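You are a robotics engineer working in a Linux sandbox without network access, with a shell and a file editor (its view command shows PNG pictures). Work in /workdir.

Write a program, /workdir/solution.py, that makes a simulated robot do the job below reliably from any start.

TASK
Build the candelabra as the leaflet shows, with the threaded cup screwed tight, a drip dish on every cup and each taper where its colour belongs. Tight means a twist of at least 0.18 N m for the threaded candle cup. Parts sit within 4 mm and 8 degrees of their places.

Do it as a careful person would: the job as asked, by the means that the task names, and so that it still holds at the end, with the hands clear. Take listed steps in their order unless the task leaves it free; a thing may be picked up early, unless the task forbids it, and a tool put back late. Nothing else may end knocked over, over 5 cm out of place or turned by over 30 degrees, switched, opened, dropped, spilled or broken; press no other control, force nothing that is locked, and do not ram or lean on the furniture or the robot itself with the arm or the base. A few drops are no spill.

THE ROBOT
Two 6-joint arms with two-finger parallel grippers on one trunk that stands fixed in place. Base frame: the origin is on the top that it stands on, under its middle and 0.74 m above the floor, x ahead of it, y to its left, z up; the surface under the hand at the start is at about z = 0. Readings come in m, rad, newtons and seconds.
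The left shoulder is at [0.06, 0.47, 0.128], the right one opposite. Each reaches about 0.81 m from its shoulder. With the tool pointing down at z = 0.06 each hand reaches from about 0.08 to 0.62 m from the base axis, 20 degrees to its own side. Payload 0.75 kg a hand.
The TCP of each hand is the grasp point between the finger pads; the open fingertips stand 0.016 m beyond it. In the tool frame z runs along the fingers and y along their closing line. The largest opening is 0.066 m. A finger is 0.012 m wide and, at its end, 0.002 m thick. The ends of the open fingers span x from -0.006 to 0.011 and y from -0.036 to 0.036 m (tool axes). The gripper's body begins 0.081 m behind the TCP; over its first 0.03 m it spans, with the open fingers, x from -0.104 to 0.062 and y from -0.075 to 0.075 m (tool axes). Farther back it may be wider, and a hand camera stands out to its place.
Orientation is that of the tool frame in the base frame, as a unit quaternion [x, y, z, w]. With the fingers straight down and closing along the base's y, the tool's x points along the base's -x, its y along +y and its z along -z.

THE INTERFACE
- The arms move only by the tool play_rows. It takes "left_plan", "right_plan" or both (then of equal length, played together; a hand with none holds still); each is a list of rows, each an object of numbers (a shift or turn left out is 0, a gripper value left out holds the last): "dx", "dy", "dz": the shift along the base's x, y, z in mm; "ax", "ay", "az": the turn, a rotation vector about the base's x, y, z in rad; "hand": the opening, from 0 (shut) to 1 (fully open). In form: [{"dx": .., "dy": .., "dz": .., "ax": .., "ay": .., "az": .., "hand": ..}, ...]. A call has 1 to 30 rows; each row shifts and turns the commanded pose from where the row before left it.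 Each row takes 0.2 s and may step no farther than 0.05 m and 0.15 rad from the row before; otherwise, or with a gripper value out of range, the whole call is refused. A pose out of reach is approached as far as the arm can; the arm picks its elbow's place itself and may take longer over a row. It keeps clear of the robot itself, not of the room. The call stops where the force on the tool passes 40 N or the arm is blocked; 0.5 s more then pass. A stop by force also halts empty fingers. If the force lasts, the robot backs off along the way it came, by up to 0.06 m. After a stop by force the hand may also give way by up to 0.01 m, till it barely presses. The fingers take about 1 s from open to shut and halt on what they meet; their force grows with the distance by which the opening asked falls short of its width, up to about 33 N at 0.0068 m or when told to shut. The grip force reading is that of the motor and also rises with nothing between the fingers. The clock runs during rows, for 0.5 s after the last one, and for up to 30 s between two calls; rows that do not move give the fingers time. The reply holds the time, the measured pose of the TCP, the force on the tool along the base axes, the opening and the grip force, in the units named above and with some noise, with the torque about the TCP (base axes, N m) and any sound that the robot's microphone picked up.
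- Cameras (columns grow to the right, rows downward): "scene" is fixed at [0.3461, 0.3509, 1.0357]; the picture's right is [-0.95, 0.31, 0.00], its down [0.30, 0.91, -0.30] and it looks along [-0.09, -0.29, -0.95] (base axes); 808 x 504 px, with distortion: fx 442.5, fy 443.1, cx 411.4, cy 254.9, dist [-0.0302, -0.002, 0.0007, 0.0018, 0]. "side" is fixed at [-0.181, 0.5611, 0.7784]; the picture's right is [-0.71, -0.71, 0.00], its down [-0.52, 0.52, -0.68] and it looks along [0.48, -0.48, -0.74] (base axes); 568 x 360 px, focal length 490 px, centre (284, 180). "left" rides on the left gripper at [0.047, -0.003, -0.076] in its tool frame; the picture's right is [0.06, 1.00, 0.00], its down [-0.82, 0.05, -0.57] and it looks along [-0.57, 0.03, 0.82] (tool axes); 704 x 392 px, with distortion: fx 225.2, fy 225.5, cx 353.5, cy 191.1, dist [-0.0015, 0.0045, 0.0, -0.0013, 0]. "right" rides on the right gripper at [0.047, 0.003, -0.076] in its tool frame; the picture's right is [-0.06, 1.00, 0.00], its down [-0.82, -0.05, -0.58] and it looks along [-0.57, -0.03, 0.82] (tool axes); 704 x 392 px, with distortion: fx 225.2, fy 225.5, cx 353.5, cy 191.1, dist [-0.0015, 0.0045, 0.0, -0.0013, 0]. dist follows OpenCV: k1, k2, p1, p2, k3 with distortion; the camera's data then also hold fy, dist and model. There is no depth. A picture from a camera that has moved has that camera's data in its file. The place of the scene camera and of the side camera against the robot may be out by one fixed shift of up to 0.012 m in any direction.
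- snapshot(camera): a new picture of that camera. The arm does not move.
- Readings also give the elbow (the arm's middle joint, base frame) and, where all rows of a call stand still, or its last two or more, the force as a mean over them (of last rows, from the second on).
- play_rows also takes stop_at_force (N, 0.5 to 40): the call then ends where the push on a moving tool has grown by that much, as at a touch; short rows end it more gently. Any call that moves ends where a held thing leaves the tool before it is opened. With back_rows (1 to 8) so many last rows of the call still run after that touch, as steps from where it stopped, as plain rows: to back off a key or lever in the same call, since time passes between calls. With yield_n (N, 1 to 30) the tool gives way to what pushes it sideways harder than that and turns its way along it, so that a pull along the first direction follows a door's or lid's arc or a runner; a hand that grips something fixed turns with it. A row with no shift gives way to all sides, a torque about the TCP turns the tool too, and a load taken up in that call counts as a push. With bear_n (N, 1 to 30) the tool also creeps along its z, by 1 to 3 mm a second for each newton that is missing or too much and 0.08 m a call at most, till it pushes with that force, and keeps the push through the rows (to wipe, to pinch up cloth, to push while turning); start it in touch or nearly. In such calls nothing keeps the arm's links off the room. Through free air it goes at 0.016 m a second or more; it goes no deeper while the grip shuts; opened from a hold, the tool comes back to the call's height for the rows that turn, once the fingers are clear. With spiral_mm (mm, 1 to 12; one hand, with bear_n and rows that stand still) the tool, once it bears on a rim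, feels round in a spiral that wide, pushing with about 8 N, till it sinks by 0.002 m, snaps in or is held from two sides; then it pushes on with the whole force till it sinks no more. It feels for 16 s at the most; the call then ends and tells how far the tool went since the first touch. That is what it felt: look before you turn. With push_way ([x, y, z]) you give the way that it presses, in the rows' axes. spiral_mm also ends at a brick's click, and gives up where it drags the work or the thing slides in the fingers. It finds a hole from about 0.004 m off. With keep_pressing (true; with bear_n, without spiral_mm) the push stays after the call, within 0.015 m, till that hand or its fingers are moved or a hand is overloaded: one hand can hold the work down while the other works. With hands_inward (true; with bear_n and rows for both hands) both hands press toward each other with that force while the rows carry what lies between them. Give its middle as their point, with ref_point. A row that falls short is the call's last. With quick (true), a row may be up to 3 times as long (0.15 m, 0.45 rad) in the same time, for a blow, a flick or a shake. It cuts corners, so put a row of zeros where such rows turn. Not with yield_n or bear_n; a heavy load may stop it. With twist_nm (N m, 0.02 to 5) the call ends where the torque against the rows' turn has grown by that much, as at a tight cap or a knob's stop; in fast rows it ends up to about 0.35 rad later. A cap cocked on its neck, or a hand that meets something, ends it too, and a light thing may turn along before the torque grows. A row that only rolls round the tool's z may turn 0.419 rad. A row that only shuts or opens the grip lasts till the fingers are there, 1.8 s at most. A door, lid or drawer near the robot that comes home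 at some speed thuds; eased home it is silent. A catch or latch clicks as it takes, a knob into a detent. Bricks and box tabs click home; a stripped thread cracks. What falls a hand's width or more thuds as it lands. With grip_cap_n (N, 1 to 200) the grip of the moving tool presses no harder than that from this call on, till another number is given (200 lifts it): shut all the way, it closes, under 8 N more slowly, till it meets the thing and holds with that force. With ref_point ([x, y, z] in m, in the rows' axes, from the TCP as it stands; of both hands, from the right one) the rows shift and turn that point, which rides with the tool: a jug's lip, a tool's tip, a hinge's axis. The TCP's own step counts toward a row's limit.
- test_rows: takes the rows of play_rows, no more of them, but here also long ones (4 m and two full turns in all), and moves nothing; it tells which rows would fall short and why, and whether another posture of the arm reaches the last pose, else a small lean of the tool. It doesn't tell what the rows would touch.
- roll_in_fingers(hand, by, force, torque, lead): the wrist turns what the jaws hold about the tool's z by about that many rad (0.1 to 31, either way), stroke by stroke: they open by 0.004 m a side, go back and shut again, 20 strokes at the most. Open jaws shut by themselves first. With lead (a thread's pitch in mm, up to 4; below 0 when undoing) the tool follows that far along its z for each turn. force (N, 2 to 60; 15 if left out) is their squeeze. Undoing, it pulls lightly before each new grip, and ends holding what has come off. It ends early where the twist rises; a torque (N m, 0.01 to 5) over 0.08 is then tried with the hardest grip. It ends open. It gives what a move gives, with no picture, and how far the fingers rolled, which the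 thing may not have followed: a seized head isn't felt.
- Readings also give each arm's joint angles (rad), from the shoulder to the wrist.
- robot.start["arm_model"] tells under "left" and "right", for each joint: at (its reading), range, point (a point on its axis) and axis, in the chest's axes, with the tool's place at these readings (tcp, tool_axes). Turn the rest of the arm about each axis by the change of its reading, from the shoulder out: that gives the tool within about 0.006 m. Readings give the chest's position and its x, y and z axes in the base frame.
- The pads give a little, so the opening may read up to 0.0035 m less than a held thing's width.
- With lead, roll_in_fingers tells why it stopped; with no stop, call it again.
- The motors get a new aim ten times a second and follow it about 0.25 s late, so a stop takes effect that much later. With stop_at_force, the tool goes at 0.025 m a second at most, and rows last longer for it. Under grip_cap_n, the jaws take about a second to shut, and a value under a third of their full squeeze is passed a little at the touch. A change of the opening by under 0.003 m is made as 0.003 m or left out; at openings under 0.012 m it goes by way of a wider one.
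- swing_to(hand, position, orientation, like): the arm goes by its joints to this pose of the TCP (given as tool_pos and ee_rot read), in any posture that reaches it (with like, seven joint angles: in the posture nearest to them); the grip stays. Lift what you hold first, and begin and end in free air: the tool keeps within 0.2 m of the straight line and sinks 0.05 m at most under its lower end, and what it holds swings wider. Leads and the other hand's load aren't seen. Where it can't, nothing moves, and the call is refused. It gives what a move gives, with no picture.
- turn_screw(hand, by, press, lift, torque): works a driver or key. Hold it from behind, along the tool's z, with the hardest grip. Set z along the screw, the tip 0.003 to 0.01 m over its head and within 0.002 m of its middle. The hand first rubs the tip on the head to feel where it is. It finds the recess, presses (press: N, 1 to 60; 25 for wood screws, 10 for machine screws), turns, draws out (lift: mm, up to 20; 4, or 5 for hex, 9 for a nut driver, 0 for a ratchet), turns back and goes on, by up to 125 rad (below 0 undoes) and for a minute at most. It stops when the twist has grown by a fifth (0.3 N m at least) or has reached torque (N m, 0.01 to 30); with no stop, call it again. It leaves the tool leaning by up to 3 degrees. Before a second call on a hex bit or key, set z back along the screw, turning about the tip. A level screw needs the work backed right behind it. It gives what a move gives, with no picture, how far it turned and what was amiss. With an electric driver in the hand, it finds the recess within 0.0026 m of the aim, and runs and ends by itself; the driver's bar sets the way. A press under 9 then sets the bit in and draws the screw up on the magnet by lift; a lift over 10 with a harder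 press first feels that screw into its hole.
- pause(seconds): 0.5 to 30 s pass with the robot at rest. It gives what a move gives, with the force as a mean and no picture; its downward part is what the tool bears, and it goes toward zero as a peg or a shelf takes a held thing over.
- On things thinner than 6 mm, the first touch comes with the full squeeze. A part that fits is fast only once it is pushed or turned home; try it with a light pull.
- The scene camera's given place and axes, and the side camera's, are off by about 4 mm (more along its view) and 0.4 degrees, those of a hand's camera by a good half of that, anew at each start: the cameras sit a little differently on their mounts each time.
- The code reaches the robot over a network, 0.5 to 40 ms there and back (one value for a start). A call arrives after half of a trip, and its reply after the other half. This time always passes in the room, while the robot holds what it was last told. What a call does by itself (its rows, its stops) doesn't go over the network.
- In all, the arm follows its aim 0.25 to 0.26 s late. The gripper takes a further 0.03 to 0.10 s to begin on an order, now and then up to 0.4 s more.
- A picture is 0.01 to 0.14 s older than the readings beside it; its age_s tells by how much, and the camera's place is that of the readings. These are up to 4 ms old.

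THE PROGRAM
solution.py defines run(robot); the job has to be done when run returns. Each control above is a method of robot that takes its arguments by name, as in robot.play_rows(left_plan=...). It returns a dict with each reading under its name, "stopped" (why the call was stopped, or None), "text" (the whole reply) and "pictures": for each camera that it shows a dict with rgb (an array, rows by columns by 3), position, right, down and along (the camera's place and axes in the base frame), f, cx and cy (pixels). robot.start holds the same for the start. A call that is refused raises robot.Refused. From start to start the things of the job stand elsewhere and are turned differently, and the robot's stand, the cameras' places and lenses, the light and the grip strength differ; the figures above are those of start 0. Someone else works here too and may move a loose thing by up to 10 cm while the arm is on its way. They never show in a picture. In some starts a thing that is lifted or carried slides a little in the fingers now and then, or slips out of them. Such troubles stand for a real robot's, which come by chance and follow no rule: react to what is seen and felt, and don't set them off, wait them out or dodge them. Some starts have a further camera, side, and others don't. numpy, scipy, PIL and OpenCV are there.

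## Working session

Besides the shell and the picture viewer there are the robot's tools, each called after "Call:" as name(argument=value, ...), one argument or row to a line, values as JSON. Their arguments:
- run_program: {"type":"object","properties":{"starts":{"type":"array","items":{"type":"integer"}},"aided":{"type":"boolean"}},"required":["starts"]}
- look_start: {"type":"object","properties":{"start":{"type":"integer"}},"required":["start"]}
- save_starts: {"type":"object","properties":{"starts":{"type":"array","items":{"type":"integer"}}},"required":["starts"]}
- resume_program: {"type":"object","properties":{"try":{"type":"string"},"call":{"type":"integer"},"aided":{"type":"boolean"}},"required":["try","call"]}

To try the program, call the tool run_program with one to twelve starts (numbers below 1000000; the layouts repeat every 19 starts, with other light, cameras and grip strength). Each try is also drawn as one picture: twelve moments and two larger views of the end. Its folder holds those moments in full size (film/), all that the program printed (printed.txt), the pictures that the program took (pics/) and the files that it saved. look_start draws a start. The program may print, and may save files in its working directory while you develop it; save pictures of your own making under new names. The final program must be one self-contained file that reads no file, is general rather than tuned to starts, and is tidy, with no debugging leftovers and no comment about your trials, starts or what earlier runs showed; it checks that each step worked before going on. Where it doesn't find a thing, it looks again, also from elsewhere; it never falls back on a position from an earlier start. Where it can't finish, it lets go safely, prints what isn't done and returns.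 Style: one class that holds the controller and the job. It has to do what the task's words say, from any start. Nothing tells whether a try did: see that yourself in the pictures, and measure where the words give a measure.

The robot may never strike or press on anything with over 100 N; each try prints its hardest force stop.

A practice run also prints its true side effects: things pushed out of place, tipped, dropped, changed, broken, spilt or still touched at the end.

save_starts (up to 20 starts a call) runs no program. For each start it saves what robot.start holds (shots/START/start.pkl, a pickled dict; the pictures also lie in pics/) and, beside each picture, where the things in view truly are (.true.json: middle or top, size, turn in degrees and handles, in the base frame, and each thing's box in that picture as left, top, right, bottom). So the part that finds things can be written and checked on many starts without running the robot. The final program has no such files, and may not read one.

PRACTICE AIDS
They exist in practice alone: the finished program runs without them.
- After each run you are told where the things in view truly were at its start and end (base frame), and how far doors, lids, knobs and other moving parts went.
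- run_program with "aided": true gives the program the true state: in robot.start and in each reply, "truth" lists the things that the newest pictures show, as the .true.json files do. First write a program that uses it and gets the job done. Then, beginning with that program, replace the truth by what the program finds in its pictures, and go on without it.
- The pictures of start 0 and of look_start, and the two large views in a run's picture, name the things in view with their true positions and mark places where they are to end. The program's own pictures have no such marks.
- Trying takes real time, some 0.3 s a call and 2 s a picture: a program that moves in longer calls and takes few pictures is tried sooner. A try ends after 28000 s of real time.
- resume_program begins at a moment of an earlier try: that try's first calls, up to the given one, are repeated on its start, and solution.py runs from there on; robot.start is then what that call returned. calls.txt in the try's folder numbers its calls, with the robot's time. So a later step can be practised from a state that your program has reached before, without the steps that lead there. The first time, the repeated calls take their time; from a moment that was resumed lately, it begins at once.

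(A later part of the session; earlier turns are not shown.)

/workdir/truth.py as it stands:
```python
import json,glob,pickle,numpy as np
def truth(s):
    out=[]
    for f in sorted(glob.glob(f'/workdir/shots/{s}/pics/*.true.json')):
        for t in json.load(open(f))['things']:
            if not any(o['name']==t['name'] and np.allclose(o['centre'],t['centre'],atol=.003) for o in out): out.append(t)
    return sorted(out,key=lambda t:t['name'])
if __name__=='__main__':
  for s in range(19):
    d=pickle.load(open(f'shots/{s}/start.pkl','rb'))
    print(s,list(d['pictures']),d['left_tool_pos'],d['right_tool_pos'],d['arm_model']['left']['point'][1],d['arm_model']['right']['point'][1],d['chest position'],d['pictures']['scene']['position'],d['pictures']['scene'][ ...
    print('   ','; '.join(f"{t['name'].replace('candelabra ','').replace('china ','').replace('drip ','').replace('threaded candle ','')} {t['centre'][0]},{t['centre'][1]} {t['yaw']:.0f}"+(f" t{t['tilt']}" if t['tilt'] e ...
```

```bash
cd /workdir && cat src/p5.py
```

```text
    # Moving.

    def play(self, hand, poses, opening=None, **options):
        """Commands the tool through poses; tells whether nothing stopped it."""
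        twists = []
        for before, after in zip([hand.command, *poses], poses):
            twist = difference(after, before)
            count = int(max(np.linalg.norm(twist[:3]) / 0.048, np.linalg.norm(twist[3:]) / 0.14)) + 1
            twists += [twist / count] * count
        rows = [dict(zip(("dx", "dy", "dz", "ax", "ay", "az"), map(float, twist * ROW_UNITS))) for twist in twists]
        if opening is not None:
            rows[0]["hand"] = min(opening * MM / FULL_OPENING, 1.0)
        for first in range(0, len(rows), 30):
            if not self.accept(hand, self.robot.play_rows(**{hand.name + "_plan": rows[first:first + 30]}, **options)):
                return False
        hand.command = poses[-1]
        return True

    def accept(self, hand, reply):
        """Takes in the reply to a hand's move; tells whether the move went as commanded."""
        for each in self.hands:
            self.read(each, reply)
        if reply["stopped"] or "out of reach" in reply["text"]:
            self.note("accept", reply["stopped"], reply["text"][-200:])
            hand.command = hand.reading
            return False
        return True

    def follow(self, hand, postures, touching=False, **options):
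        """Moves through joint readings, leading each joint by its friction."""
        aims = []
        for before, after in zip([hand.angles, *postures], postures):
            hand.lead = np.where(np.abs(after - before) > 0.0004, JOINT_FRICTION * np.sign(after - before), hand.lead)
            aims += [angles + hand.bias + hand.lead for angles in ([after] if aims else [before, after])]
        arrived = self.play(hand, [arm_chain(hand.shoulder, aim)[0] for aim in aims], **options)
        if arrived and not touching:
            hand.bias = np.clip(aims[-1] - hand.lead - hand.angles, -0.08, 0.08)
        return arrived

    def angles_for(self, hand, tool):
        """The joint readings at which the tool truly has this pose."""
        errors = self.state[hand.index]
        angles = arm_angles(hand.shoulder + errors[BASE], tool @ shift(*-errors[TOOL]))
        angles = angles - self.joint_errors(hand, angles) @ errors[:BASE.start]
        backlash = np.clip(hand.backlash + (angles - hand.angles) / 0.005, -1, 1)
        return angles + errors[BACKLASH] * (backlash - hand.backlash)

    def glide(self, hand, tool, step=12 * MM, **options):
        """Moves the tool along a straight line."""
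        start = self.pose_of(hand)
        twist = difference(tool, start)
        count = int(max(np.linalg.norm(twist[:3]) / step, np.linalg.norm(twist[3:]) / 0.06)) + 1
        postures = [self.angles_for(hand, nudged(start, twist * (row + 1) / count)) for row in range(count)]
        return self.follow(hand, postures, **options)

    def reach(self, hand, tool, tolerance=1.2 * MM):
        """Glides to a pose in free air and makes up for what the soft joints fall short."""
        for _ in range(4):
            if not self.glide(hand, tool):
                return False
            if np.linalg.norm(difference(tool, self.pose_of(hand))[:3]) < tolerance:
                break
        return True

    def drift_of(self, hand, part, goal):
        """How a held part would miss the goal if the shoulder alone lowered it, and how each joint changes that."""
        pose = self.pose_of(part)
        jacobian = arm_jacobian(pose, *self.true_chain(hand)[1:])
        lowering = np.eye(6) - np.outer(jacobian[:, 1], np.eye(6)[2]) / jacobian[2, 1]
        return lowering @ difference(pose, goal), lowering @ jacobian

    def line_up(self, hand, part, goal, tolerances):
        """Trims the joints, as few as will do since each stops with some scatter, till the part is bound for the goal."""
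        for _ in range(10):
            error, jacobian = self.drift_of(hand, part, goal)
            error, jacobian = error / tolerances, jacobian / tolerances[:, None]
            self.note("   trim", error * tolerances, self.pose_of(part)[2, 3] * 1000 - goal[2, 3] * 1000)
            if error @ error < 1 or not 1 * MM < self.pose_of(part)[2, 3] - goal[2, 3] < 9 * MM:
                return
            options = []
            for joints in (list(chosen) for count in range(1, 6) for chosen in combinations((0, 2, 3, 4, 5), count)):
                step, columns = np.zeros(6), jacobian[:, joints]
                step[joints] = np.linalg.solve(columns.T @ columns + np.eye(len(joints)) / 0.05 ** 2, -columns.T @ error)
                options.append((((error + jacobian @ step) ** 2).sum() + ((columns * JOINT_SCATTER[joints]) ** 2).sum(), step))
            self.follow(hand, [hand.angles + min(options, key=lambda option: option[0])[1]])

    def lower(self, hand, part, depth):
        """Lowers a held part by the shoulder alone, which leaves the other joints where they are."""
        rate = arm_jacobian(self.pose_of(part), *self.true_chain(hand)[1:])[2, 1]
        depths = np.linspace(0, depth, int(depth / (3 * MM)) + 2)[1:]
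        return self.follow(hand, [hand.angles - np.eye(6)[1] * down / rate for down in depths], touching=True)

    def rise(self, hand, height, **options):
        """Lifts the tool straight up, as far as the arm's reach allows."""
        while height > 5 * MM and self.angles_for(hand, shift(0, 0, height) @ self.pose_of(hand))[2] < 0.35:
            height -= 5 * MM
        return self.glide(hand, shift(0, 0, height) @ self.pose_of(hand), **options)

    def set_opening(self, hand, opening):
        return self.play(hand, [hand.command], opening, grip_cap_n=GRIP_FORCE)

    def travel(self, hand, tool, opening=None):
        """Takes the tool to a pose by a way that keeps clear of everything known."""
        postures = self.free_way(hand, self.angles_for(hand, tool), opening)
        return postures is not None and self.follow(hand, postures, opening=opening)

    # Planning.

    def layout(self):
        """The kind and pose of everything that isn't in a hand, by id."""
        return {id(thing): (thing.kind, self.pose_of(thing)) for thing in [*self.known(), self.trunk]
                if self.lineage(thing)[-1].kind != "hand"}

    @staticmethod
    def obstacles(layout, extra=np.zeros((0, 3))):
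        return cKDTree(np.vstack([extra, *(moved(pose, shape_of(kind).cloud) for kind, pose in layout.values())]),
                       balanced_tree=False)

    def load_of(self, hand):
        return [thing for thing in self.known() if self.lineage(thing)[-1] is hand]

    def free_way(self, hand, goal, opening):
        """Postures, one to a row, that lead to the goal without touching anything."""
        other = self.hands[hand is self.hands[0]]
        tool, points, _ = self.true_chain(other)
        partner = np.vstack([placed(tool, hand_spheres(66)), link_spheres(points)])
        shell = np.vstack([partner[:, :3] + partner[:, 3:] * way for way in (*np.eye(3), *-np.eye(3))])
        obstacles = self.obstacles(self.layout(), shell)
        spheres = hand_spheres(max(int(hand.gap / MM), opening or 0))
        for thing in self.load_of(hand):
            cloud = moved(inverse(self.pose_of(hand)) @ self.pose_of(thing), shape_of(thing.kind).cloud[::4])
            spheres = np.vstack([spheres, np.c_[cloud, np.zeros(len(cloud))]])
        errors = hand.joint_errors @ self.state[hand.index][:BASE.start]

        def room(angles):
            tool, points, _ = arm_chain(hand.shoulder, angles + errors)
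            return clearance(obstacles, np.vstack([placed(tool, spheres), link_spheres(points)]))

        start, random = hand.angles, np.random.default_rng(0)
        ends = [arm_chain(hand.shoulder, angles)[0] for angles in (start, goal)]
        ways = [[start, goal]]
        for scale in np.linspace(0.2, 1.0, 120):
            lifts = random.normal([0, 0, 0.1, 0, 0, 0], [0.07, 0.07, 0.06, 0.15, 0.15, 0.15], (2, 6)) * scale
            vias = [arm_angles(hand.shoulder, nudged(end, lift)) for end, lift in zip(ends, lifts)]
            vias.append(arm_angles(hand.shoulder, nudged(arm_chain(hand.shoulder, (start + goal) / 2)[0], lifts.sum(axis=0))))
            ways += [[start, *chosen, goal] for chosen in (vias[:1], vias[1:2], vias[2:], vias[:2])
                     if all(strain(via) < np.inf for via in chosen)]
        ways.sort(key=lambda way: sum(self.rows_between(*leg) for leg in zip(way, way[1:])))
        rooms = room(start), room(goal)
        for wanted in (0.03, 0.018, 0.01):
            for way in ways:
                postures = np.vstack([np.linspace(before, after, int(self.rows_between(before, after)) + 2)[1:]
                                      for before, after in zip(way, way[1:])])
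                checks = np.vstack([postures[:-1], (postures + np.vstack([start, postures[:-1]])) / 2])
                if all(room(angles) > min(wanted, *(end - 3 * MM + 0.004 * self.rows_between(angles, fixed)
                                                    for end, fixed in zip(rooms, (start, goal))))
                       for angles in random.permutation(checks)):
                    return list(postures)
        return None

    @staticmethod
    def rows_between(before, after):
        """Enough rows for a move of the joints that no row is too long or turns too far."""
        step = np.abs(after - before)
        return max(np.linalg.norm(step * [0.65, 0.65, 0.5, 0.15, 0.2, 0]) / 0.04, np.linalg.norm(step) / 0.095)

    def best_pose(self, hand, kind, pose, grasp, lift, obstacles):
        """The cost and the tool's pose of the best way round to hold a part so, with room to lift it."""
        options = []
        for spin in spins_of(kind):
            tool = pose @ spin @ grasp
            if abs(tool[2, 1]) < 0.14 and tool[2, 2] < -0.45:
                options.append((sum(strain(arm_angles(hand.shoulder, shift(0, 0, z) @ tool)) for z in (0, lift)), tool))
        best, spheres = (np.inf, None), hand_spheres(opening_for(kind))
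        for cost, tool in sorted(options, key=lambda option: option[0]):
            if cost >= best[0]:
                break
            links = link_spheres(arm_chain(hand.shoulder, arm_angles(hand.shoulder, tool))[1])
            room = clearance(obstacles, np.vstack([*(placed(shift(0, 0, z) @ tool, spheres) for z in (0, lift / 2, lift)),
                                                   links]), floor=-7 * MM)
            if room > 3 * MM and placed(tool, spheres)[spheres[:, 3] > 0, 2].min() > 16 * MM:
                best = min(best, (cost + 3 * np.exp(-room / (4 * MM)), tool), key=lambda option: option[0])
        return best

    def transfer(self, part, source, target, lift, layout, upright=False):
        """The best way to take a part from one pose to another with one hand, if there is any."""
        before = self.obstacles({**layout, id(part): (part.kind, source)})
        after = self.obstacles({key: entry for key, entry in layout.items() if key != id(part)})
        best = Record(cost=np.inf)
        for grasp, dislike in sorted(grasps_of(part.kind, upright), key=lambda entry: entry[1]):
            for hand in self.hands:
                if dislike >= best.cost or max(np.linalg.norm(pose[:3, 3] - hand.shoulder) for pose in (source, target)) > 0.8:
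                    continue
                first, take = self.best_pose(hand, part.kind, source, grasp, HOVER, before)
                if dislike + first / 2 < best.cost:
                    second, give = self.best_pose(hand, part.kind, target, grasp, lift, after)
                    if dislike + first / 2 + second < best.cost:
                        best = Record(cost=dislike + first / 2 + second, hand=hand, part=part, source=source,
                                      take=take, target=give @ inverse(take) @ source)
        return best if best.cost < np.inf else None

    def free_spots(self, part, layout):
        """Places on the table with room around them for a part, those that both hands reach first."""
        obstacles = self.obstacles({key: entry for key, entry in layout.items() if key != id(part)})
        spots = np.stack(np.meshgrid(np.arange(0.1, 0.5, 0.02), np.arange(-0.36, 0.37, 0.02), [0]), axis=-1).reshape(-1, 3)
        flat = cKDTree(obstacles.data[obstacles.data[:, 2] < 0.3, :2])
        room = flat.query(spots[:, :2])[0] - np.abs(shape_of(part.kind).vertices[:, :2]).max()
        reaches = np.array([np.linalg.norm(spots[:, :2] - hand.shoulder[:2], axis=1) for hand in self.hands])
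        cost = np.maximum(reaches.max(axis=0), 0.52) + 2 * np.maximum(0.07 - room, 0)
        cost[(room < 0.025) | (reaches.min(axis=0) < 0.24)] = np.inf
        chosen = []
        while len(chosen) < 8 and cost.min() < np.inf:
            chosen.append(spots[cost.argmin()])
            cost[np.linalg.norm(spots - chosen[-1], axis=1) < 0.07] = np.inf
        return [shift(*spot) for spot in chosen]

    def routes(self, part, source, target, lift, layout):
        """Transfers that bring a part to its seat: directly, or set down once or twice on the way."""
        upright = part.kind == "cup"
        direct = self.transfer(part, source, target, lift, layout, upright)
        if direct:
            return [direct]
        spots, options = self.free_spots(part, layout), []
        yaws = range(0, 180, 45) if part.kind.endswith("arm") else (0,)
        stands = [spot @ turn(0, 0, yaw * DEGREE) for spot in spots for yaw in yaws]
        lasts = []
        for stand in stands:
            last = self.transfer(part, stand, target, lift, layout, upright)
            first = last and self.transfer(part, source, stand, HOVER, layout)
            lasts += [last] if last else []
            options += [[first, last]] if first else []
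            if len(options) == 3:
                break
        if not options and source[2, 2] < 0.5:
            lying = shift(*-source[:3, 3] * [1, 1, 0]) @ source
            for between in (spot @ turn(0, 0, yaw * DEGREE) @ lying for spot in spots[:4] for yaw in range(0, 360, 60)):
                first = self.transfer(part, source, between, HOVER, layout)
                for last in lasts[:2] if first else []:
                    second = self.transfer(part, between, last.source, HOVER, layout)
                    options += [[first, second, last]] if second else []
                if len(options) >= 3:
                    break
        return min(options, key=lambda route: sum(leg.cost for leg in route), default=None)
```

```bash
cd /workdir && cat src/p6.py; cat src/dev.py
```

```text
    def leaflet_steps(self):
        """What goes where, in the leaflet's order; `entry` is how far above its seat a part meets its holder."""
        def step(kind, holder, place, entry, colour=None):
            return Record(kind=kind, colour=colour, holder=holder, place=place, entry=entry * MM, part=None)

        long_arm, short_arm, cup = (self.named(kind)[0] for kind in ("long arm", "short arm", "cup"))
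        steps = [step("long arm", self.post, np.eye(4), 68), step("bead", self.post, shift(0, 0, 18 * MM), 50),
                 step("short arm", self.post, shift(0, 0, 42 * MM) @ turn(0, 0, np.pi / 2), 26),
                 step("collar", self.post, shift(0, 0, 60 * MM), 8), step("cup", self.post, shift(0, 0, 70 * MM), 12)]
        cups = [(long_arm, 110, "blue"), (long_arm, -110, "blue"), (short_arm, 80, "pink"), (short_arm, -80, "pink"),
                (cup, 0, "cream")]
        steps += [step("dish", holder, shift(x * MM, 0, 20 * MM), 26) for holder, x, _ in cups]
        return steps + [step("taper", holder, shift(x * MM, 0, 22 * MM), 24, colour) for holder, x, colour in cups]

    @staticmethod
    def lift_for(step):
        """How far above its seat a part is brought before it is lined up."""
        return step.entry + (14 * MM if step.kind != "cup" and step.holder.kind == "post" else 0) + 20 * MM

    def best_route(self, step, layout, used):
        """The cheapest route for any of the loose parts that suit a step."""
        seat, lift = layout[id(step.holder)][1] @ step.place, self.lift_for(step)
        parts = [part for part in self.named(step.kind, step.colour) if id(part) in layout and id(part) not in used]
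        direct = [self.transfer(part, layout[id(part)][1], seat, lift, layout, part.kind == "cup") for part in parts]
        routes = [[leg] for leg in direct if leg] or [self.routes(part, layout[id(part)][1], seat, lift, layout) for part in parts]
        return min(filter(None, routes), key=lambda route: sum(leg.cost for leg in route), default=None)

    def rehearse(self, layout, limit):
        """The cost of all steps that are left, gone through in the mind; infinite if one can't be done."""
        layout, used, cost = dict(layout), {id(step.part) for step in self.steps}, 0
        for step in (step for step in self.steps if step.part is None):
            route = self.best_route(step, layout, used)
            cost += sum(leg.cost + 2 for leg in route) if route else np.inf
            if cost >= limit:
                return np.inf
            layout[id(route[-1].part)] = step.kind, route[-1].target
            used.add(id(route[-1].part))
        return cost

    # The job.

    @staticmethod
    def post_of(hand, inward, radius, height):
        """A pose with the fingers down, `inward` degrees round from straight ahead of the shoulder."""
        way = -np.sign(hand.shoulder[1]) * inward * DEGREE
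        return shift(*hand.shoulder[:2], height) @ turn(0, 0, way) @ shift(radius, 0, 0) @ pointing(0)

    def stand_aside(self, hand):
        aside = self.post_of(hand, -30, 0.19, 0.28)
        return np.linalg.norm((self.pose_of(hand) - aside)[:3, 3]) < 0.05 or self.travel(hand, aside)

    def take_turn(self, hand):
        """Clears the other hand out of the way."""
        if not self.stand_aside(self.hands[hand is self.hands[0]]):
            raise RuntimeError("an arm can't get out of the way")

    def calibrate_camera(self, hand, view):
        """Finds where a hand's camera sits from the fingertips that it shows."""
        tips = [self.new_body(finger.kind + "tip", hand, finger.local, colour="dark") for finger in hand.fingers]
        for _ in range(3):
            for tip in tips:
                self.confirm(view, tip, {None: screen(shape_of(tip.kind), np.eye(4))})

    def survey(self):
        for hand in self.hands:
            self.stand_aside(hand)
        for camera in self.fixed_cameras:
            view = self.view_of(camera)
            self.study(view)
            self.claim(view)
        for hand in self.hands:
            for inward in (20, 70):
                self.travel(hand, self.post_of(hand, inward, 0.22, 0.27))
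                view = self.view_of(hand.camera)
                self.calibrate_camera(hand, view)
                self.study(view)
                self.claim(view)
            self.stand_aside(hand)

    def viewpoint(self, hand, point, distance=0.05):
        """A pose from which the hand's camera sees a point well, with the fingertips `distance` short of it."""
        obstacles, options = self.obstacles(self.layout()), []
        for azimuth in range(0, 360, 20):
            for tilt in (10, 27, 45):
                tool = shift(*point) @ turn(0, 0, azimuth * DEGREE) @ pointing(tilt * DEGREE) @ shift(0, 0, -FINGERTIP - distance)
                cost = strain(arm_angles(hand.shoulder, tool)) + ((tilt - 27) / 25) ** 2
                if cost < np.inf and clearance(obstacles, placed(tool, hand_spheres(66))) > 0.02:
                    options.append((cost, tool))
        return min(options, key=lambda option: option[0], default=(None, None))[1]

    def find_post_turn(self):
        """Looks at the square post from close by with both hands to learn how it is turned."""
        for hand in self.hands:
            tool = self.viewpoint(hand, moved(self.pose_of(self.post), [0, 0, 0.075]), 0.04)
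            if tool is None:
                continue
            self.take_turn(hand)
            self.travel(hand, tool)
            view = self.view_of(hand.camera)
            self.study(view, [self.foot])
            if not self.post_turn_known():
                screens = [faces for key, faces in self.screens(view).items() if key != id(self.post)]
                pose, jacobian = self.seen_from(view.camera, self.foot)
                prior = carry(88 * MM * pose[:3, 2]) @ jacobian
                prior = prior @ self.covariance @ prior.T + both(pose) @ np.diag(spread(0.3, 0.3, 0, 5) ** 2) @ both(pose).T
                fits = [align(view, colour_map(view, "brass"), shape_of("post"),
                              pose @ shift(0, 0, 88 * MM) @ turn(0, 0, yaw * DEGREE), prior, screens) for yaw in range(0, 90, 9)]
                best = max(filter(None, fits), key=lambda fit: fit.support)
                yaw = difference(inverse(pose) @ best.pose, np.eye(4))[5]
                self.attach(self.post, self.foot, self.pose_of(self.foot) @ shift(0, 0, 88 * MM) @ turn(0, 0, yaw), spread(0, spin=5))
                self.confirm(view, self.post)

    def choose_direction(self):
        """Turns the plan on the square post so that the rest of the job is easiest."""
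        best, chosen = np.inf, None
        for quarter in (0, 1):
            pose = self.pose_of(self.post) @ turn(0, 0, quarter * np.pi / 2)
            cost = self.rehearse({**self.layout(), id(self.post): ("post", pose)}, best)
            if cost < best:
                best, chosen = cost, quarter
        if chosen:
            self.post.local = self.post.local @ turn(0, 0, np.pi / 2)

    def holds(self, hand, part):
        return -5 * MM < hand.gap - GRIPS[part.kind][0] * MM < 4 * MM

    def pick(self, leg):
        """Takes a part and lifts it; tells whether it is in the hand."""
        hand, part = leg.hand, leg.part
        grasp = inverse(leg.source) @ leg.take
        self.take_turn(hand)
        if not self.travel(hand, shift(0, 0, HOVER) @ leg.take, opening_for(part.kind)):
            return False
        self.loosen(part, self.doubt_about(part, 1))
        for height in (20 * MM, 0):
            if self.look(hand, part):
                part.local = None
                return False
            if np.linalg.norm((self.pose_of(part) - leg.source)[:3, 3]) > 12 * MM:
                return False
            self.reach(hand, shift(0, 0, height) @ self.pose_of(part) @ grasp)
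        self.set_opening(hand, 0)
        if not self.holds(hand, part):
            self.set_opening(hand, opening_for(part.kind))
            self.rise(hand, HOVER)
            self.loosen(part, self.doubt_about(part, 5))
            return False
        held = inverse(self.pose_of(hand)) @ self.pose_of(part)
        held[1, 3] -= moved(held, [0, 0, GRIPS[part.kind][1][0] * MM])[1]
        self.attach(part, hand, self.pose_of(hand) @ held, np.array([1.2 * MM, 0.4 * MM, 1.2 * MM, 1.5 * DEGREE, 2 * DEGREE, 1.5 * DEGREE]))
        self.rise(hand, HOVER)
        return self.holds(hand, part) and not self.look(hand, part)

    def put(self, leg, step):
        """Brings the held part to its seat, or without a step to the table, and lets go of it there."""
        hand, part, holder = leg.hand, leg.part, step and step.holder
        place = inverse(leg.frame) @ leg.target

        def seat(height):
            return self.pose_of(holder) @ shift(0, 0, height) @ place

        def tool(height):
            return seat(height) @ inverse(self.pose_of(part)) @ self.pose_of(hand)

        def miss():
            return both(self.pose_of(holder)).T @ difference(self.pose_of(part), seat(0))

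        lift = self.lift_for(step) if step else HOVER
        if not self.travel(hand, tool(lift)):
            return False
        self.loosen(part, self.doubt_about(part, 0.7))
        if step:
            self.loosen(self.foot, spread(1.5))
            if self.look(hand, part, holder):
                return False
            self.reach(hand, tool(step.entry + 12 * MM), 2 * MM)
            tolerances = spread({"taper": 0.35, "dish": 0.55}.get(part.kind, 0.8), 1, 2.5, 2.5 if part.kind.endswith("arm") else 20)
            for attempt in range(6):
                for _ in range(8):
                    if self.look(hand, part, holder):
                        return False
                    error, height = self.drift_of(hand, part, seat(step.entry))[0], miss()[2] - step.entry
                    self.note("line", error, height * 1000)
                    if height < 7 * MM and np.linalg.norm(error / tolerances) < 1.3:
                        break
                    if not 2 * MM < height < 7 * MM or np.hypot(*error[:2]) > 2.5 * MM:
                        self.glide(hand, tool(step.entry + 5 * MM), step=4 * MM)
                    self.line_up(hand, part, seat(step.entry), tolerances)
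                self.lower(hand, part, miss()[2] - step.entry + 5 * MM)
                self.note("lowered", miss() - [0, 0, step.entry, 0, 0, 0])
                self.loosen(part, self.doubt_about(part, 0.5))
                self.loosen(self.foot, spread(0.5))
                self.look(hand, part, holder)
                self.note("entered", miss() - [0, 0, step.entry, 0, 0, 0])
                if miss()[2] < step.entry - 2.5 * MM:
                    break
                self.glide(hand, tool(step.entry + 5 * MM), step=4 * MM)
            else:
                return False
        else:
            self.look(hand, part)
            self.reach(hand, tool(8 * MM))
        self.glide(hand, tool(-1.5 * MM), step=4 * MM, touching=True, stop_at_force=18)
        self.note("down", miss())
        if miss()[2] > 2 * MM:
            self.lower(hand, part, miss()[2] + 1 * MM)
            self.note("down", miss())
        if step and part.kind == "cup":
            self.tighten(hand)
        self.set_opening(hand, opening_for(part.kind) - 6)
        if step:
            self.attach(part, holder, seat(0), spread(0.6, 0.6, 1.5, 2 * part.kind.endswith("arm")))
            self.loosen(self.foot, spread(1.5))
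            self.loosen(self.post, spread(0, spin=1.5))
        else:
            self.attach(part, None, seat(0), self.resting_spread(part, seat(0), 3, 3))
        self.rise(hand, HOVER)
        self.look(hand, part)
        self.note("left", miss())
        return True

    def tighten(self, hand):
        for _ in range(4):
            reply = self.robot.roll_in_fingers(hand=hand.name, by=25, force=15, torque=TIGHTENING_TORQUE, lead=1.25)
            self.take_reply(reply)
            self.note(reply["text"])
            if reply["stopped"]:
                break
        hand.lead, hand.aim = np.zeros(6), hand.angles + hand.bias

    def note(self, *values):
        pass

    def build(self):
        self.survey()
        self.find_post_turn()
        self.choose_direction()
        for step in self.steps:
            for _ in range(6):
                if self.missing():
                    for hand in self.hands:
                        self.rise(hand, 0.03)
                    self.survey()
                route = self.best_route(step, self.layout(), {id(other.part) for other in self.steps})
                leg, final = route[0], len(route) == 1
                leg.frame = self.pose_of(step.holder if final else None)
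                self.note("leg", step.kind, leg.hand.name, len(route), leg.cost)
                if self.pick(leg):
                    if not self.put(leg, step if final else None):
                        raise RuntimeError("put failed")
                    if final:
                        step.part = leg.part
                        break
            else:
                raise RuntimeError("failed")


def run(robot):
    CandelabraBuilder(robot).build()


# ---- development tail
import pickle, time, traceback
TN={'foot':'candelabra foot','long arm':'long candelabra arm','short arm':'short candelabra arm','bead':'china bead','collar':'china collar','dish':'drip dish','cup':'threaded candle cup'}
def fmt(v):
    if isinstance(v,np.ndarray) and v.shape==(6,): return '[%.1f %.1f %.1f | %.1f %.1f %.1f]'%(*(v[:3]*1000),*np.degrees(v[3:]))
    return '%.2f'%v if isinstance(v,float) else str(v)
LOG=open('log.txt','w')
class Tap:
    def __init__(s,robot): s.r=robot;s.start=robot.start;s.n=0;s.t=0;s.Refused=robot.Refused;s.calls=[];s.last=None
    def __getattr__(s,name):
        def call(**kw):
            s.n+=1;r=getattr(s.r,name)(**kw);s.t=r.get('time_s',s.t);s.last=r
            s.calls.append((name,kw,{k:v for k,v in r.items() if k!='pictures'}))
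            if r.get('stopped'): say('STOP',name,r['stopped'])
            return r
        return call
def say(*v):
    LOG.write('%d %.0fs '%(TAP.n,TAP.t)+' '.join(map(fmt,v))+'\n');LOG.flush()
class Dev(CandelabraBuilder):
    def note(s,*v): say(*v)
    def view_of(s,camera):
        s.flush();v=super().view_of(camera);pic=dict(TAP.last['pictures'][camera.kind]);pic['rgb']=cv2.imencode('.png',pic['rgb'])[1]
        d={k:x for k,x in s.__dict__.items() if k not in('robot','pending')}
        pickle.dump((d,camera,pic,TAP.last.get('truth')),open('look%03d.pkl'%TAP.n,'wb'));s.pending=(TAP.n,v,TAP.last.get('truth'));return v
    def flush(s):
        if not getattr(s,'pending',None): return
        n,v,T=s.pending;s.pending=None
        LOG.write('   look %d %s: '%(n,v.camera.kind)+' '.join('%s%s%.0f'%(t.kind[:3],'+' if v.fits[id(t)].good else '!',v.fits[id(t)].agreement*100) for t in s.things if v.fits.get(id(t)))+(' MISSING '+','.join(t.kind for t in s.missing()) if s.missing() else '')+'\n')
    def play(s,*a,**k): s.flush();return super().play(*a,**k)
def run(robot):
    global TAP
    TAP=Tap(robot);t0=time.time();c0=time.process_time()
    try:
        b=Dev(TAP);MAIN(b);b.flush()
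    except Exception: say(traceback.format_exc());print(traceback.format_exc()[-600:])
    pickle.dump(TAP.calls,open('calls.pkl','wb'))
    pickle.dump({k:x for k,x in b.__dict__.items() if k not in('robot','pending')},open('end.pkl','wb'))
    say('real %.0f cpu %.0f'%(time.time()-t0,time.process_time()-c0))
def MAIN(b): b.build()
```

```bash
cd /workdir && cat m3.py; cat L.sh; cat ed.py; cat z1.py; cat dv.py; ls; ls runs | tail -30; nproc
```

```text
def MAIN(b):
    rng=np.random.default_rng(0);out=[]
    for h,P,lever in((b.hands[0],shift(.3,.03,.25)@turn(0,0,-1.1)@pointing(.5),.085),(b.hands[1],shift(.3,-.12,.24)@turn(0,0,.4)@pointing(.4),.085)):
        b.take_turn(h);b.travel(h,shift(0,0,.03)@P);b.reach(h,shift(0,0,.012)@P);b.glide(h,P)
        loc=moved(inverse(h.reading),h.reading[:3,3]-[0,0,lever]);tip=lambda:moved(h.reading,loc);g0=tip()
        for mode in 'ABCD':
            for rep in range(2):
                goal=g0+rng.uniform(-2,2,3)*MM*[1,1,0];errs=[]
                for k in range(5):
                    e=goal-tip();F=shift(*e*(1 if mode!='D' or k==0 else .6))@h.command;q=arm_angles(h.shoulder,F);J=arm_jacobian(*arm_chain(h.shoulder,q))
                    if mode in'AD':
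                        d=np.linalg.solve(J,[0,0,-1,0,0,0]);sg=np.where(d>-.05,1,-1);sg[1]=1;back=arm_chain(h.shoulder,q-sg*np.array([9,44,20,14,16,12])*1e-3)[0]
                        b.play(h,[back,back,nudged(F,difference(back,F)*.4),F,F])
                    elif mode=='B':
                        t=J[:3,0]/np.linalg.norm(J[:3,0]);back=shift(*(t*3*MM+[0,0,8*MM]))@F;b.play(h,[back,back,nudged(F,difference(back,F)*.4),F,F])
                    else: b.play(h,[F,F])
                    errs.append(tip()-goal)
                F=h.command;t0=tip();dr=[]
                for dz in(3,8): b.play(h,[shift(0,0,-(dz-1.5)*MM)@F,shift(0,0,-dz*MM)@F]);dr.append(tip()-t0)
                b.play(h,[shift(0,0,.008)@F]*2+[F,F])
                u=(t0-h.shoulder)*[1,1,0];u/=np.linalg.norm(u);R=np.array([u,np.cross([0,0,1],u),[0,0,1]])
                say(h.name,mode,' '.join('(%.1f %.1f %.1f)'%tuple(R@e*1e3) for e in errs),'down',' '.join('(%.1f %.1f %.1f)'%tuple(R@e*1e3) for e in dr))
#!/bin/bash
# L.sh RUN lo hi [all] : log lines between call numbers
awk -v lo=$2 -v hi=$3 -v all=$4 '{n=($1=="look")?$2:$1; if(n+0>=lo && n+0<=hi && (all=="all" || ($1!="look" && $3!="trim")) || (all=="look" && $1=="look" && n+0>=lo && n+0<=hi)) print}' /workdir/runs/$1*/log.txt | sed 's/  */ /g' | cut -c1-170
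def sub(f,a,b,n=1):
    f='/workdir/src/'+f+'.py';s=open(f).read();assert s.count(a)>=1,(f,a);assert n==0 or s.count(a)==1,('many',f,a);open(f,'w').write(s.replace(a,b))
def between(f,a,b,new):
    f='/workdir/src/'+f+'.py';s=open(f).read();i=s.index(a);j=s.index(b,i+1) if b else len(s);open(f,'w').write(s[:i]+new+s[j:])
from dv import *
import sys
ims=[]
for a in sys.argv[1:]:
    run,n,kind,half=a.split(':');b,v=load(run,int(n));ts=b.named(kind);E=b.pose_of(v.camera.parent or v.camera)[:3,3];t=min([t for t in ts if t.local is not None],key=lambda t:np.linalg.norm(mid(b,t)-E))
    ims.append(zoom(b,v,mid(b,t),float(half)*MM,380))
while len(ims)%3: ims.append(ims[0]*0)
cv2.imwrite('v/z.png',np.vstack([np.hstack(ims[i:i+3]) for i in range(0,len(ims),3)]))
import pickle,json,time,sys,glob
for f in sorted(glob.glob('/workdir/src/p?.py')): pass
exec(compile(''.join(open(f).read() for f in sorted(glob.glob('/workdir/src/p?.py'))),'/workdir/all.py','exec'));open('/workdir/all.py','w').write(''.join(open(f).read() for f in sorted(glob.glob('/workdir/src/p?.py'))))
from truth import truth
from mont import mont
np.set_printoptions(precision=2,suppress=True,linewidth=170)
TN={'foot':'candelabra foot','long arm':'long candelabra arm','short arm':'short candelabra arm','bead':'china bead','collar':'china collar','dish':'drip dish','cup':'threaded candle cup'}
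def tname(t): return t.colour+' taper' if t.kind=='taper' else TN.get(t.kind)
def terr(T,thing,pose):
    c=moved(pose,shape_of(thing.kind).middle);d=[np.linalg.norm((c-t['centre'])[:2]) for t in T if t['name']==tname(thing)]
    return min(d)*1000 if d else -1
def overlay(b,view,s=1):
    im=cv2.resize(np.uint8(view.image[:,:,::-1]),None,fx=s,fy=s,interpolation=cv2.INTER_CUBIC);S=b.screens(view);E=inverse(b.pose_of(view.camera))
    for t in b.known()+(view.camera.parent.fingers if view.camera.parent else []):
        P=E@b.pose_of(t);l=contour(view,shape_of(t.kind),P,[f for k,f in S.items() if k!=id(t)]);f=view.fits.get(id(t))
        for x,y in (project(view,moved(P,l.points))+.5)*s-.5: im[int(y+.5):int(y+.5)+1+(s>2),int(x+.5):int(x+.5)+1+(s>2)]=(255,0,0) if f is None else (255,0,255) if f.good else (0,0,255)
    return im
import os
def rundir(r): return sorted(glob.glob(f'/workdir/runs/{r}*'))[0] if not os.path.isdir(str(r)) else r
def load(run,n,study=True):
    d,cam,pic,T=pickle.load(open(f'{rundir(run)}/look{n:03d}.pkl','rb'));b=CandelabraBuilder.__new__(CandelabraBuilder);b.__dict__.update(d)
    pic['rgb']=cv2.imdecode(pic['rgb'],-1);v=make_view(pic);v.camera=cam;v.fits={};v.rgb=pic['rgb'];v.truth=T
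    if study: b.study(v)
    return b,v
def looks(run): return sorted(int(f[-7:-4]) for f in glob.glob(rundir(run)+'/look*.pkl'))
def zoom(b,v,point,half,size=300,plain=False,flip=False):
    X=moved(inverse(b.pose_of(v.camera)),np.array(point));c=project(v,X);r=half*v.focal[0]/X[2];s=size/2/r
    im=cv2.warpAffine(v.rgb[:,:,::-1],np.array([[s,0,size/2-c[0]*s],[0,s,size/2-c[1]*s]]),(size,size),flags=cv2.INTER_CUBIC)
    if not plain:
      S=b.screens(v);E=inverse(b.pose_of(v.camera))
      for t in b.known()+(v.camera.parent.fingers if v.camera.parent else []):
        P=E@b.pose_of(t);l=contour(v,shape_of(t.kind),P,[f for k,f in S.items() if k!=id(t)]);f=v.fits.get(id(t))
        for (x,y),rim in zip((project(v,moved(P,l.points))-c)*s+size/2,l.rim):
            if 0<x<size-1 and 0<y<size-1: im[int(y):int(y)+2,int(x):int(x)+2]=(255,255,0) if f is None else ((255,0,255) if rim else (255,0,0)) if f.good else (0,0,255)
    return im
def mid(b,t): return moved(b.pose_of(t),shape_of(t.kind).middle)
L.sh
a1.py
a10.py
a11.py
a12.py
a13.py
a14.py
a15.py
a16.py
a17.py
a18.py
a19.py
a2.py
a20.py
a21.py
a22.py
a23.py
a24.py
a25.py
a26.py
a3.py
a4.py
a5.py
a6.py
a7.py
a8.py
a9.py
all.py
ba.pkl
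ba.py
ba0.pkl
base.py
build.sh
col.pkl
dims.json
dims0.json
dv.py
e1.py
e2.py
e3.py
e4.py
ed.py
fing.py
k0.py
kin.py
lg.py
m1.py
m2.py
m3.py
models.py
mont.py
pics
runs
sh1.py
shots
solution.py
src
start0
truth.py
v
vis.py
z1.py
002_start9
003_start0
004_start0
005_start2
005_start3
006_start2
007_start3
008_start3
009_start3
010_start3
011_start2
011_start3
012_start10
012_start2
012_start3
012_start8
013_start3
014_start3
015_start10
016_start3
2
```

```bash
cd /workdir && python truth.py | head -60; cat a12.py; cat a13.py
```

```text
0 ['scene', 'right', 'left', 'side'] [0.3565, 0.2198, 0.2308] [0.3484, -0.0631, 0.2283] [0.06, 0.47, 0.0] [0.06, -0.47, 0.0] [-0.0, -0.0, 0.1278] [0.3461 0.3509 1.0357] 442.5 225.2 (392, 704, 3)
    foot 0.247,0.074 178; bead 0.28,-0.084 81; collar 0.414,0.423 61; cream taper 0.413,-0.174 1; dish 0.221,-0.255 -142; dish 0.523,-0.263 21; dish 0.318,-0.284 135; dish 0.434,0.024 142; dish 0.24,-0.166 106; long arm 0.21,0.311 92; short arm 0.311,0.356 103; cup 0.404,0.301 146 t90
1 ['scene', 'right', 'left', 'side'] [0.3338, 0.119, 0.2299] [0.3235, -0.1449, 0.2763] [0.06, 0.47, 0.0] [0.06, -0.47, 0.0] [0.0001, 0.0001, 0.1282] [-0.0867  0.2802  1.4536] 665.4 225.2 (392, 704, 3)
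    foot 0.329,0.085 166; bead 0.384,0.24 70; collar 0.481,0.3 172; cream taper 0.42,-0.175 0; dish 0.21,-0.204 17; dish 0.512,-0.146 61; dish 0.185,-0.343 174; dish 0.468,0.029 -63; dish 0.283,-0.095 112; long arm 0.148,0.156 -70; short arm 0.285,0.288 -103; cup 0.47,0.141 139 t90
2 ['scene', 'right', 'left', 'side'] [0.3133, 0.1656, 0.231] [0.3287, -0.1317, 0.2304] [0.06, 0.47, 0.0] [0.06, -0.47, 0.0] [0.0001, 0.0, 0.128] [-0.2109  0.0301  1.3569] 665.4 225.2 (392, 704, 3)
    foot 0.279,0.058 9; bead 0.118,0.264 -80; collar 0.321,0.477 -28; cream taper 0.411,-0.139 -4; dish 0.333,0.229 40; dish 0.049,-0.13 162; dish 0.251,-0.178 -34; dish 0.249,-0.307 11; dish 0.153,-0.081 87; long arm 0.303,0.345 -4; short arm 0.411,0.15 -92; cup 0.163,0.175 -165 t90
3 ['scene', 'right', 'left', 'side'] [0.3635, 0.2073, 0.2311] [0.2752, -0.0927, 0.2763] [0.06, 0.47, 0.0] [0.06, -0.47, 0.0] [-0.0001, -0.0, 0.128] [0.3793 0.1841 1.0646] 436.8 225.2 (392, 704, 3)
    foot 0.297,0.002 3; bead 0.28,0.169 37; collar 0.421,0.433 78; cream taper 0.42,-0.175 0; dish 0.48,0.027 74; dish 0.312,-0.201 -159; dish 0.594,-0.148 -112; dish 0.143,-0.089 -4; dish 0.508,-0.122 144; long arm 0.179,0.248 90; short arm 0.285,0.327 58; cup 0.412,0.289 72 t90
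4 ['scene', 'right', 'left', 'side'] [0.3778, 0.2398, 0.2306] [0.3796, -0.6439, 0.2134] [0.06, 0.47, 0.0] [0.06, -0.47, 0.0] [0.0001, -0.0002, 0.1281] [ 0.0139 -0.1691  1.2347] 665.4 225.2 (392, 704, 3)
    foot 0.31,0.072 -87; bead 0.463,0.358 -12; collar 0.474,0.179 -142; cream taper 0.476,-0.149 11; dish 0.296,-0.057 -166; dish 0.154,0.137 90; dish 0.117,0.044 44; dish 0.24,-0.268 -113; dish 0.325,-0.313 27; long arm 0.122,0.243 165; short arm 0.299,0.264 -94; cup 0.395,0.295 0 t90
5 ['scene', 'right', 'left', 'side'] [0.3266, 0.1377, 0.2302] [0.3216, -0.1479, 0.2304] [0.06, 0.47, 0.0] [0.06, -0.47, 0.0] [0.0, -0.0001, 0.1279] [-0.2964 -0.0121  1.448 ] 665.4 225.2 (392, 704, 3)
    foot 0.312,0.121 85; bead 0.266,-0.072 -129; collar 0.477,0.035 -153; cream taper 0.43,-0.15 -6; dish 0.032,-0.132 -20; dish 0.188,-0.125 172; dish 0.166,-0.298 -159; dish 0.419,-0.427 169; dish 0.256,-0.205 -72; long arm 0.386,0.312 -137; short arm 0.105,0.162 -72; cup 0.431,0.13 -123 t90
6 ['scene', 'right', 'left', 'side'] [0.3442, 0.0845, 0.2289] [0.3306, -0.2563, 0.2314] [0.06, 0.47, 0.0] [0.06, -0.47, 0.0] [0.0, 0.0001, 0.128] [0.4607 0.0444 1.0893] 419.0 225.2 (392, 704, 3)
    foot 0.314,-0.048 111; bead 0.457,0.31 95; collar 0.441,0.143 114; cream taper 0.453,-0.28 3; dish 0.312,-0.315 -106; dish 0.162,-0.063 113; dish 0.424,-0.468 160; dish 0.227,-0.249 -62; dish 0.475,-0.102 -177; long arm 0.157,0.255 60; short arm 0.307,0.213 -104; cup 0.396,0.227 99 t90
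7 ['scene', 'right', 'left', 'side'] [0.3589, 0.3044, 0.2843] [0.2892, -0.0169, 0.2285] [0.06, 0.47, 0.0] [0.06, -0.47, 0.0] [0.0, -0.0, 0.128] [0.2065 0.2965 1.1358] 471.6 225.2 (392, 704, 3)
    foot 0.229,0.065 91; bead 0.086,-0.015 13; collar 0.337,0.184 -133; cream taper 0.414,-0.124 18; dish 0.133,-0.116 -58; dish 0.174,-0.215 128; dish 0.236,-0.062 152; dish 0.313,-0.345 -179; dish 0.374,0.091 -139; long arm 0.013,0.217 -65; short arm 0.15,0.278 -109; cup 0.419,0.47 153 t90
8 ['scene', 'right', 'left', 'side'] [0.3248, 0.1414, 0.2311] [0.3314, -0.126, 0.2301] [0.06, 0.47, 0.0] [0.06, -0.47, 0.0] [0.0001, 0.0, 0.1281] [-0.1736  0.1546  1.3796] 665.4 225.2 (392, 704, 3)
    foot 0.174,0.049 -42; bead 0.11,0.196 170; collar 0.339,0.196 -172; cream taper 0.423,-0.163 -1; dish 0.561,-0.083 45; dish 0.22,-0.276 -127; dish 0.279,-0.369 -48; dish 0.32,-0.039 -102; dish 0.384,0.055 -11; long arm 0.26,0.363 -93; short arm 0.421,0.324 -99; cup 0.496,0.246 -8 t90
9 ['scene', 'right', 'left', 'side'] [0.3523, 0.0384, 0.2288] [0.415, -0.3073, 0.2305] [0.06, 0.47, 0.0] [0.06, -0.47, 0.0] [-0.0001, -0.0001, 0.128] [ 0.0065 -0.0545  1.0351] 665.4 225.2 (392, 704, 3)
    foot 0.312,-0.057 85; bead 0.443,0.061 -31; collar 0.165,-0.083 -9; cream taper 0.446,-0.291 -2; dish 0.28,-0.31 -173; dish 0.159,-0.216 90; dish 0.345,-0.219 -126; dish 0.258,-0.432 -172; dish 0.448,-0.046 82; long arm 0.125,0.24 -105; short arm 0.419,0.267 -26; cup 0.116,0.022 -66 t90
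10 ['scene', 'right', 'left', 'side'] [0.3248, 0.1424, 0.2566] [0.2809, -0.0719, 0.2659] [0.06, 0.47, 0.0] [0.06, -0.47, 0.0] [-0.0, -0.0, 0.128] [0.4603 0.1148 1.146 ] 438.5 225.2 (392, 704, 3)
    foot 0.282,-0.007 -20; bead 0.407,0.449 153; collar 0.273,0.34 166; cream taper 0.416,-0.173 -2; dish 0.53,-0.045 118; dish 0.112,-0.007 -27; dish 0.132,-0.099 119; dish 0.439,0.058 36; dish 0.485,-0.381 -173; long arm 0.369,0.199 -11; short arm 0.119,0.177 107; cup 0.424,0.34 112 t90
11 ['scene', 'right', 'left', 'side'] [0.2943, 0.2974, 0.3407] [0.2892, -0.0284, 0.2645] [0.06, 0.47, 0.0] [0.06, -0.47, 0.0] [-0.0001, -0.0001, 0.1281] [-0.1013  0.1988  1.055 ] 665.4 225.2 (392, 704, 3)
    foot 0.255,0.134 -179; bead 0.391,0.139 -43; collar 0.115,0.012 0; cream taper 0.364,-0.116 -1; dish 0.186,-0.198 101; dish 0.272,-0.048 -174; dish 0.159,-0.112 4; dish 0.536,0.082 106; dish 0.495,-0.085 -164; long arm 0.394,0.378 58; short arm 0.207,0.347 -114; cup 0.042,0.174 -154 t90
12 ['scene', 'right', 'left', 'side'] [0.3105, 0.1717, 0.2311] [0.3386, -0.104, 0.2295] [0.06, 0.47, 0.0] [0.06, -0.47, 0.0] [-0.0002, 0.0, 0.1281] [0.328  0.4089 1.3896] 665.4 225.2 (392, 704, 3)
    foot 0.366,0.061 13; bead 0.416,0.382 119; collar 0.449,0.21 -178; cream taper 0.42,-0.175 0; dish 0.093,0.011 78; dish 0.521,-0.065 108; dish 0.224,-0.161 119; dish 0.276,-0.259 -84; dish 0.633,-0.189 132; long arm 0.249,0.325 -92; short arm 0.327,0.294 -90; cup 0.097,0.232 130 t90
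13 ['scene', 'right', 'left', 'side'] [0.2918, 0.2017, 0.3027] [0.3459, -0.0768, 0.2286] [0.06, 0.47, 0.0] [0.06, -0.47, 0.0] [-0.0002, 0.0001, 0.1278] [0.4226 0.1603 1.1384] 419.5 225.2 (392, 704, 3)
    foot 0.322,0.117 -80; bead 0.435,0.112 -2; collar 0.18,0.27 -71; cream taper 0.381,-0.125 20; dish 0.159,0.104 -14; dish 0.172,-0.147 -154; dish 0.542,-0.223 -59; dish 0.544,-0.084 61; dish 0.176,-0.296 -17; long arm 0.248,0.443 86; short arm 0.315,0.335 -90; cup 0.405,0.411 157 t90
14 ['scene', 'right', 'left', 'side'] [0.3228, 0.1468, 0.2829] [0.3209, -0.1492, 0.2306] [0.06, 0.47, 0.0] [0.06, -0.47, 0.0] [-0.0002, -0.0, 0.1279] [0.1335 0.1643 1.0626] 608.0 225.2 (392, 704, 3)
    foot 0.417,0.049 -92; bead 0.474,0.19 -61; collar 0.464,0.259 10; cream taper 0.431,-0.172 2; dish 0.299,0.246 166; dish 0.202,-0.135 126; dish 0.304,-0.296 -29; dish 0.215,-0.004 30; dish 0.567,-0.037 -89; long arm 0.138,0.127 1; short arm 0.384,0.302 -87; cup 0.079,0.249 -40 t90
15 ['scene', 'right', 'left', 'side'] [0.4174, 0.3864, 0.2309] [0.2873, -0.041, 0.2507] [0.06, 0.47, 0.0] [0.06, -0.47, 0.0] [-0.0002, -0.0, 0.1279] [ 0.2787 -0.3388  1.4418] 624.3 225.2 (392, 704, 3)
    foot 0.362,0.079 -90; bead 0.485,0.072 -152; collar 0.448,0.394 86; cream taper 0.396,-0.135 -6; dish 0.302,-0.123 13; dish 0.236,0.02 157; dish 0.148,0.098 87; dish 0.481,-0.28 79; dish 0.348,-0.398 -135; long arm 0.127,0.325 170; short arm 0.32,0.272 -73; cup 0.354,0.443 -17 t90
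16 ['scene', 'right', 'left', 'side'] [0.3172, 0.1578, 0.2302] [0.3225, -0.1467, 0.2763] [0.06, 0.47, 0.0] [0.06, -0.47, 0.0] [-0.0001, -0.0001, 0.128] [-0.068   0.0493  1.0801] 662.5 225.2 (392, 704, 3)
    foot 0.228,-0.06 -170; bead 0.405,0.084 160; collar 0.447,0.157 122; cream taper 0.382,-0.116 12; dish 0.539,-0.046 -89; dish 0.61,-0.152 169; dish 0.143,-0.303 -93; dish 0.425,-0.304 -9; dish 0.163,-0.196 -73; long arm 0.149,0.203 -72; short arm 0.277,0.229 92; cup 0.357,0.191 89 t90
17 ['scene', 'right', 'left', 'side'] [0.288, 0.2072, 0.314] [0.3473, -0.0686, 0.2291] [0.06, 0.47, 0.0] [0.06, -0.47, 0.0] [-0.0001, 0.0001, 0.1281] [-0.0038  0.0891  1.0911] 583.1 225.2 (392, 704, 3)
    foot 0.172,0.038 -174; bead 0.274,0.372 -156; collar 0.352,0.106 109; cream taper 0.367,-0.093 1; dish 0.059,-0.212 -144; dish 0.071,-0.111 8; dish 0.49,-0.185 80; dish 0.185,-0.136 -30; dish 0.386,-0.287 -26; long arm 0.418,0.381 -88; short arm 0.224,0.223 30; cup 0.398,0.196 -146 t90
18 ['scene', 'right', 'left', 'side'] [0.3587, 0.2158, 0.2302] [0.3301, -0.1277, 0.2299] [0.06, 0.47, 0.0] [0.06, -0.47, 0.0] [0.0001, 0.0, 0.1281] [0.0385 0.0807 1.084 ] 665.4 225.2 (392, 704, 3)
    foot 0.268,-0.042 0; bead 0.179,0.088 -139; collar 0.404,0.284 65; cream taper 0.404,-0.045 -8; dish 0.171,-0.181 -120; dish 0.21,-0.379 20; dish 0.164,-0.276 -98; dish 0.563,-0.117 -160; dish 0.406,-0.289 -157; long arm 0.246,0.279 -96; short arm 0.315,0.285 -90; cup 0.125,0.214 102 t90
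from dv import *
for s in eval(sys.argv[1]):
    d=pickle.load(open(f'shots/{s}/start.pkl','rb'));b=CandelabraBuilder(Record(start=d));T=truth(s)
    v=b.view_of(b.fixed_cameras[int(sys.argv[2])],d['pictures'][b.fixed_cameras[int(sys.argv[2])].kind]);out=[];t0=time.time()
    for th in b.things[:-1]:
        F=b.detect(v,th);txt=th.kind[:4]
        if F:
            sc,f,P=F[0];e=terr(T,th,P);ok=sc>.42 and f.agreement>.5
            txt+=' %.2f/%.2f'%(sc,f.agreement)+(' BAD%.0f'%e if e>15 and ok else ' MISS' if 0<=e<15 and not ok else '' if ok else ' x')
            if ok: b.attach(th,None,P,b.resting_spread(th,P,15,3));b.confirm(v,th)
        out.append(txt)
    print(s,'%.0fs'%(time.time()-t0),'; '.join(out),flush=True)
    cv2.imwrite(f'v/det{s}.png',overlay(b,v))
from dv import *
def true_builder(s):
    d=pickle.load(open(f'shots/{s}/start.pkl','rb'));b=CandelabraBuilder(Record(start=d));T=truth(s)
    for th in b.things:
        c=[t for t in T if t['name']==tname(th)]
        if not c: continue
        t=c[0];T.remove(t);P=turn(0,0,t['yaw']*DEGREE)@(turn(0,-np.pi/2,0) if t['tilt']>45 else np.eye(4));P[:3,3]=t['centre']-P[:3,2]*t['size'][2]/2
        if th.kind=='taper':
            P[2,3]=.008
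            if th.colour=='cream': b.attach(b.named('rack')[0],None,shift(0,0,-.008)@P,np.zeros(6))
        b.attach(th,None,P,np.zeros(6))
    if s in LEAF: b.attach(b.named('leaflet')[0],None,LEAF[s],np.zeros(6))
    return b
import os
LEAF=pickle.load(open('leaf.pkl','rb')) if os.path.exists('leaf.pkl') else {}
if __name__=='__main__':
  for s in eval(sys.argv[1]):
    b=true_builder(s)
    for k in(0,1):
        L=b.layout();L[id(b.post)]=('post',L[id(b.post)][1]@turn(0,0,k*np.pi/2));used=set();out=[];t0=time.time()
        for st in b.steps:
            r=b.best_route(st,L,used)
            out.append(st.kind[:2]+':'+('+'.join('%s%.0f/%.1f'%(l.hand.name[0],np.degrees(np.arccos(-l.grasp[2,2]))*np.sign(l.grasp[2,0]),l.cost) for l in r) if r else 'XXXX'))
            p=r[-1].part if r else [p for p in b.named(st.kind,st.colour) if id(p) not in used][0]
            L[id(p)]=(st.kind,L[id(st.holder)][1]@st.place);used.add(id(p))
        print(s,k,'%.0fs'%(time.time()-t0),' '.join(out),flush=True)
```

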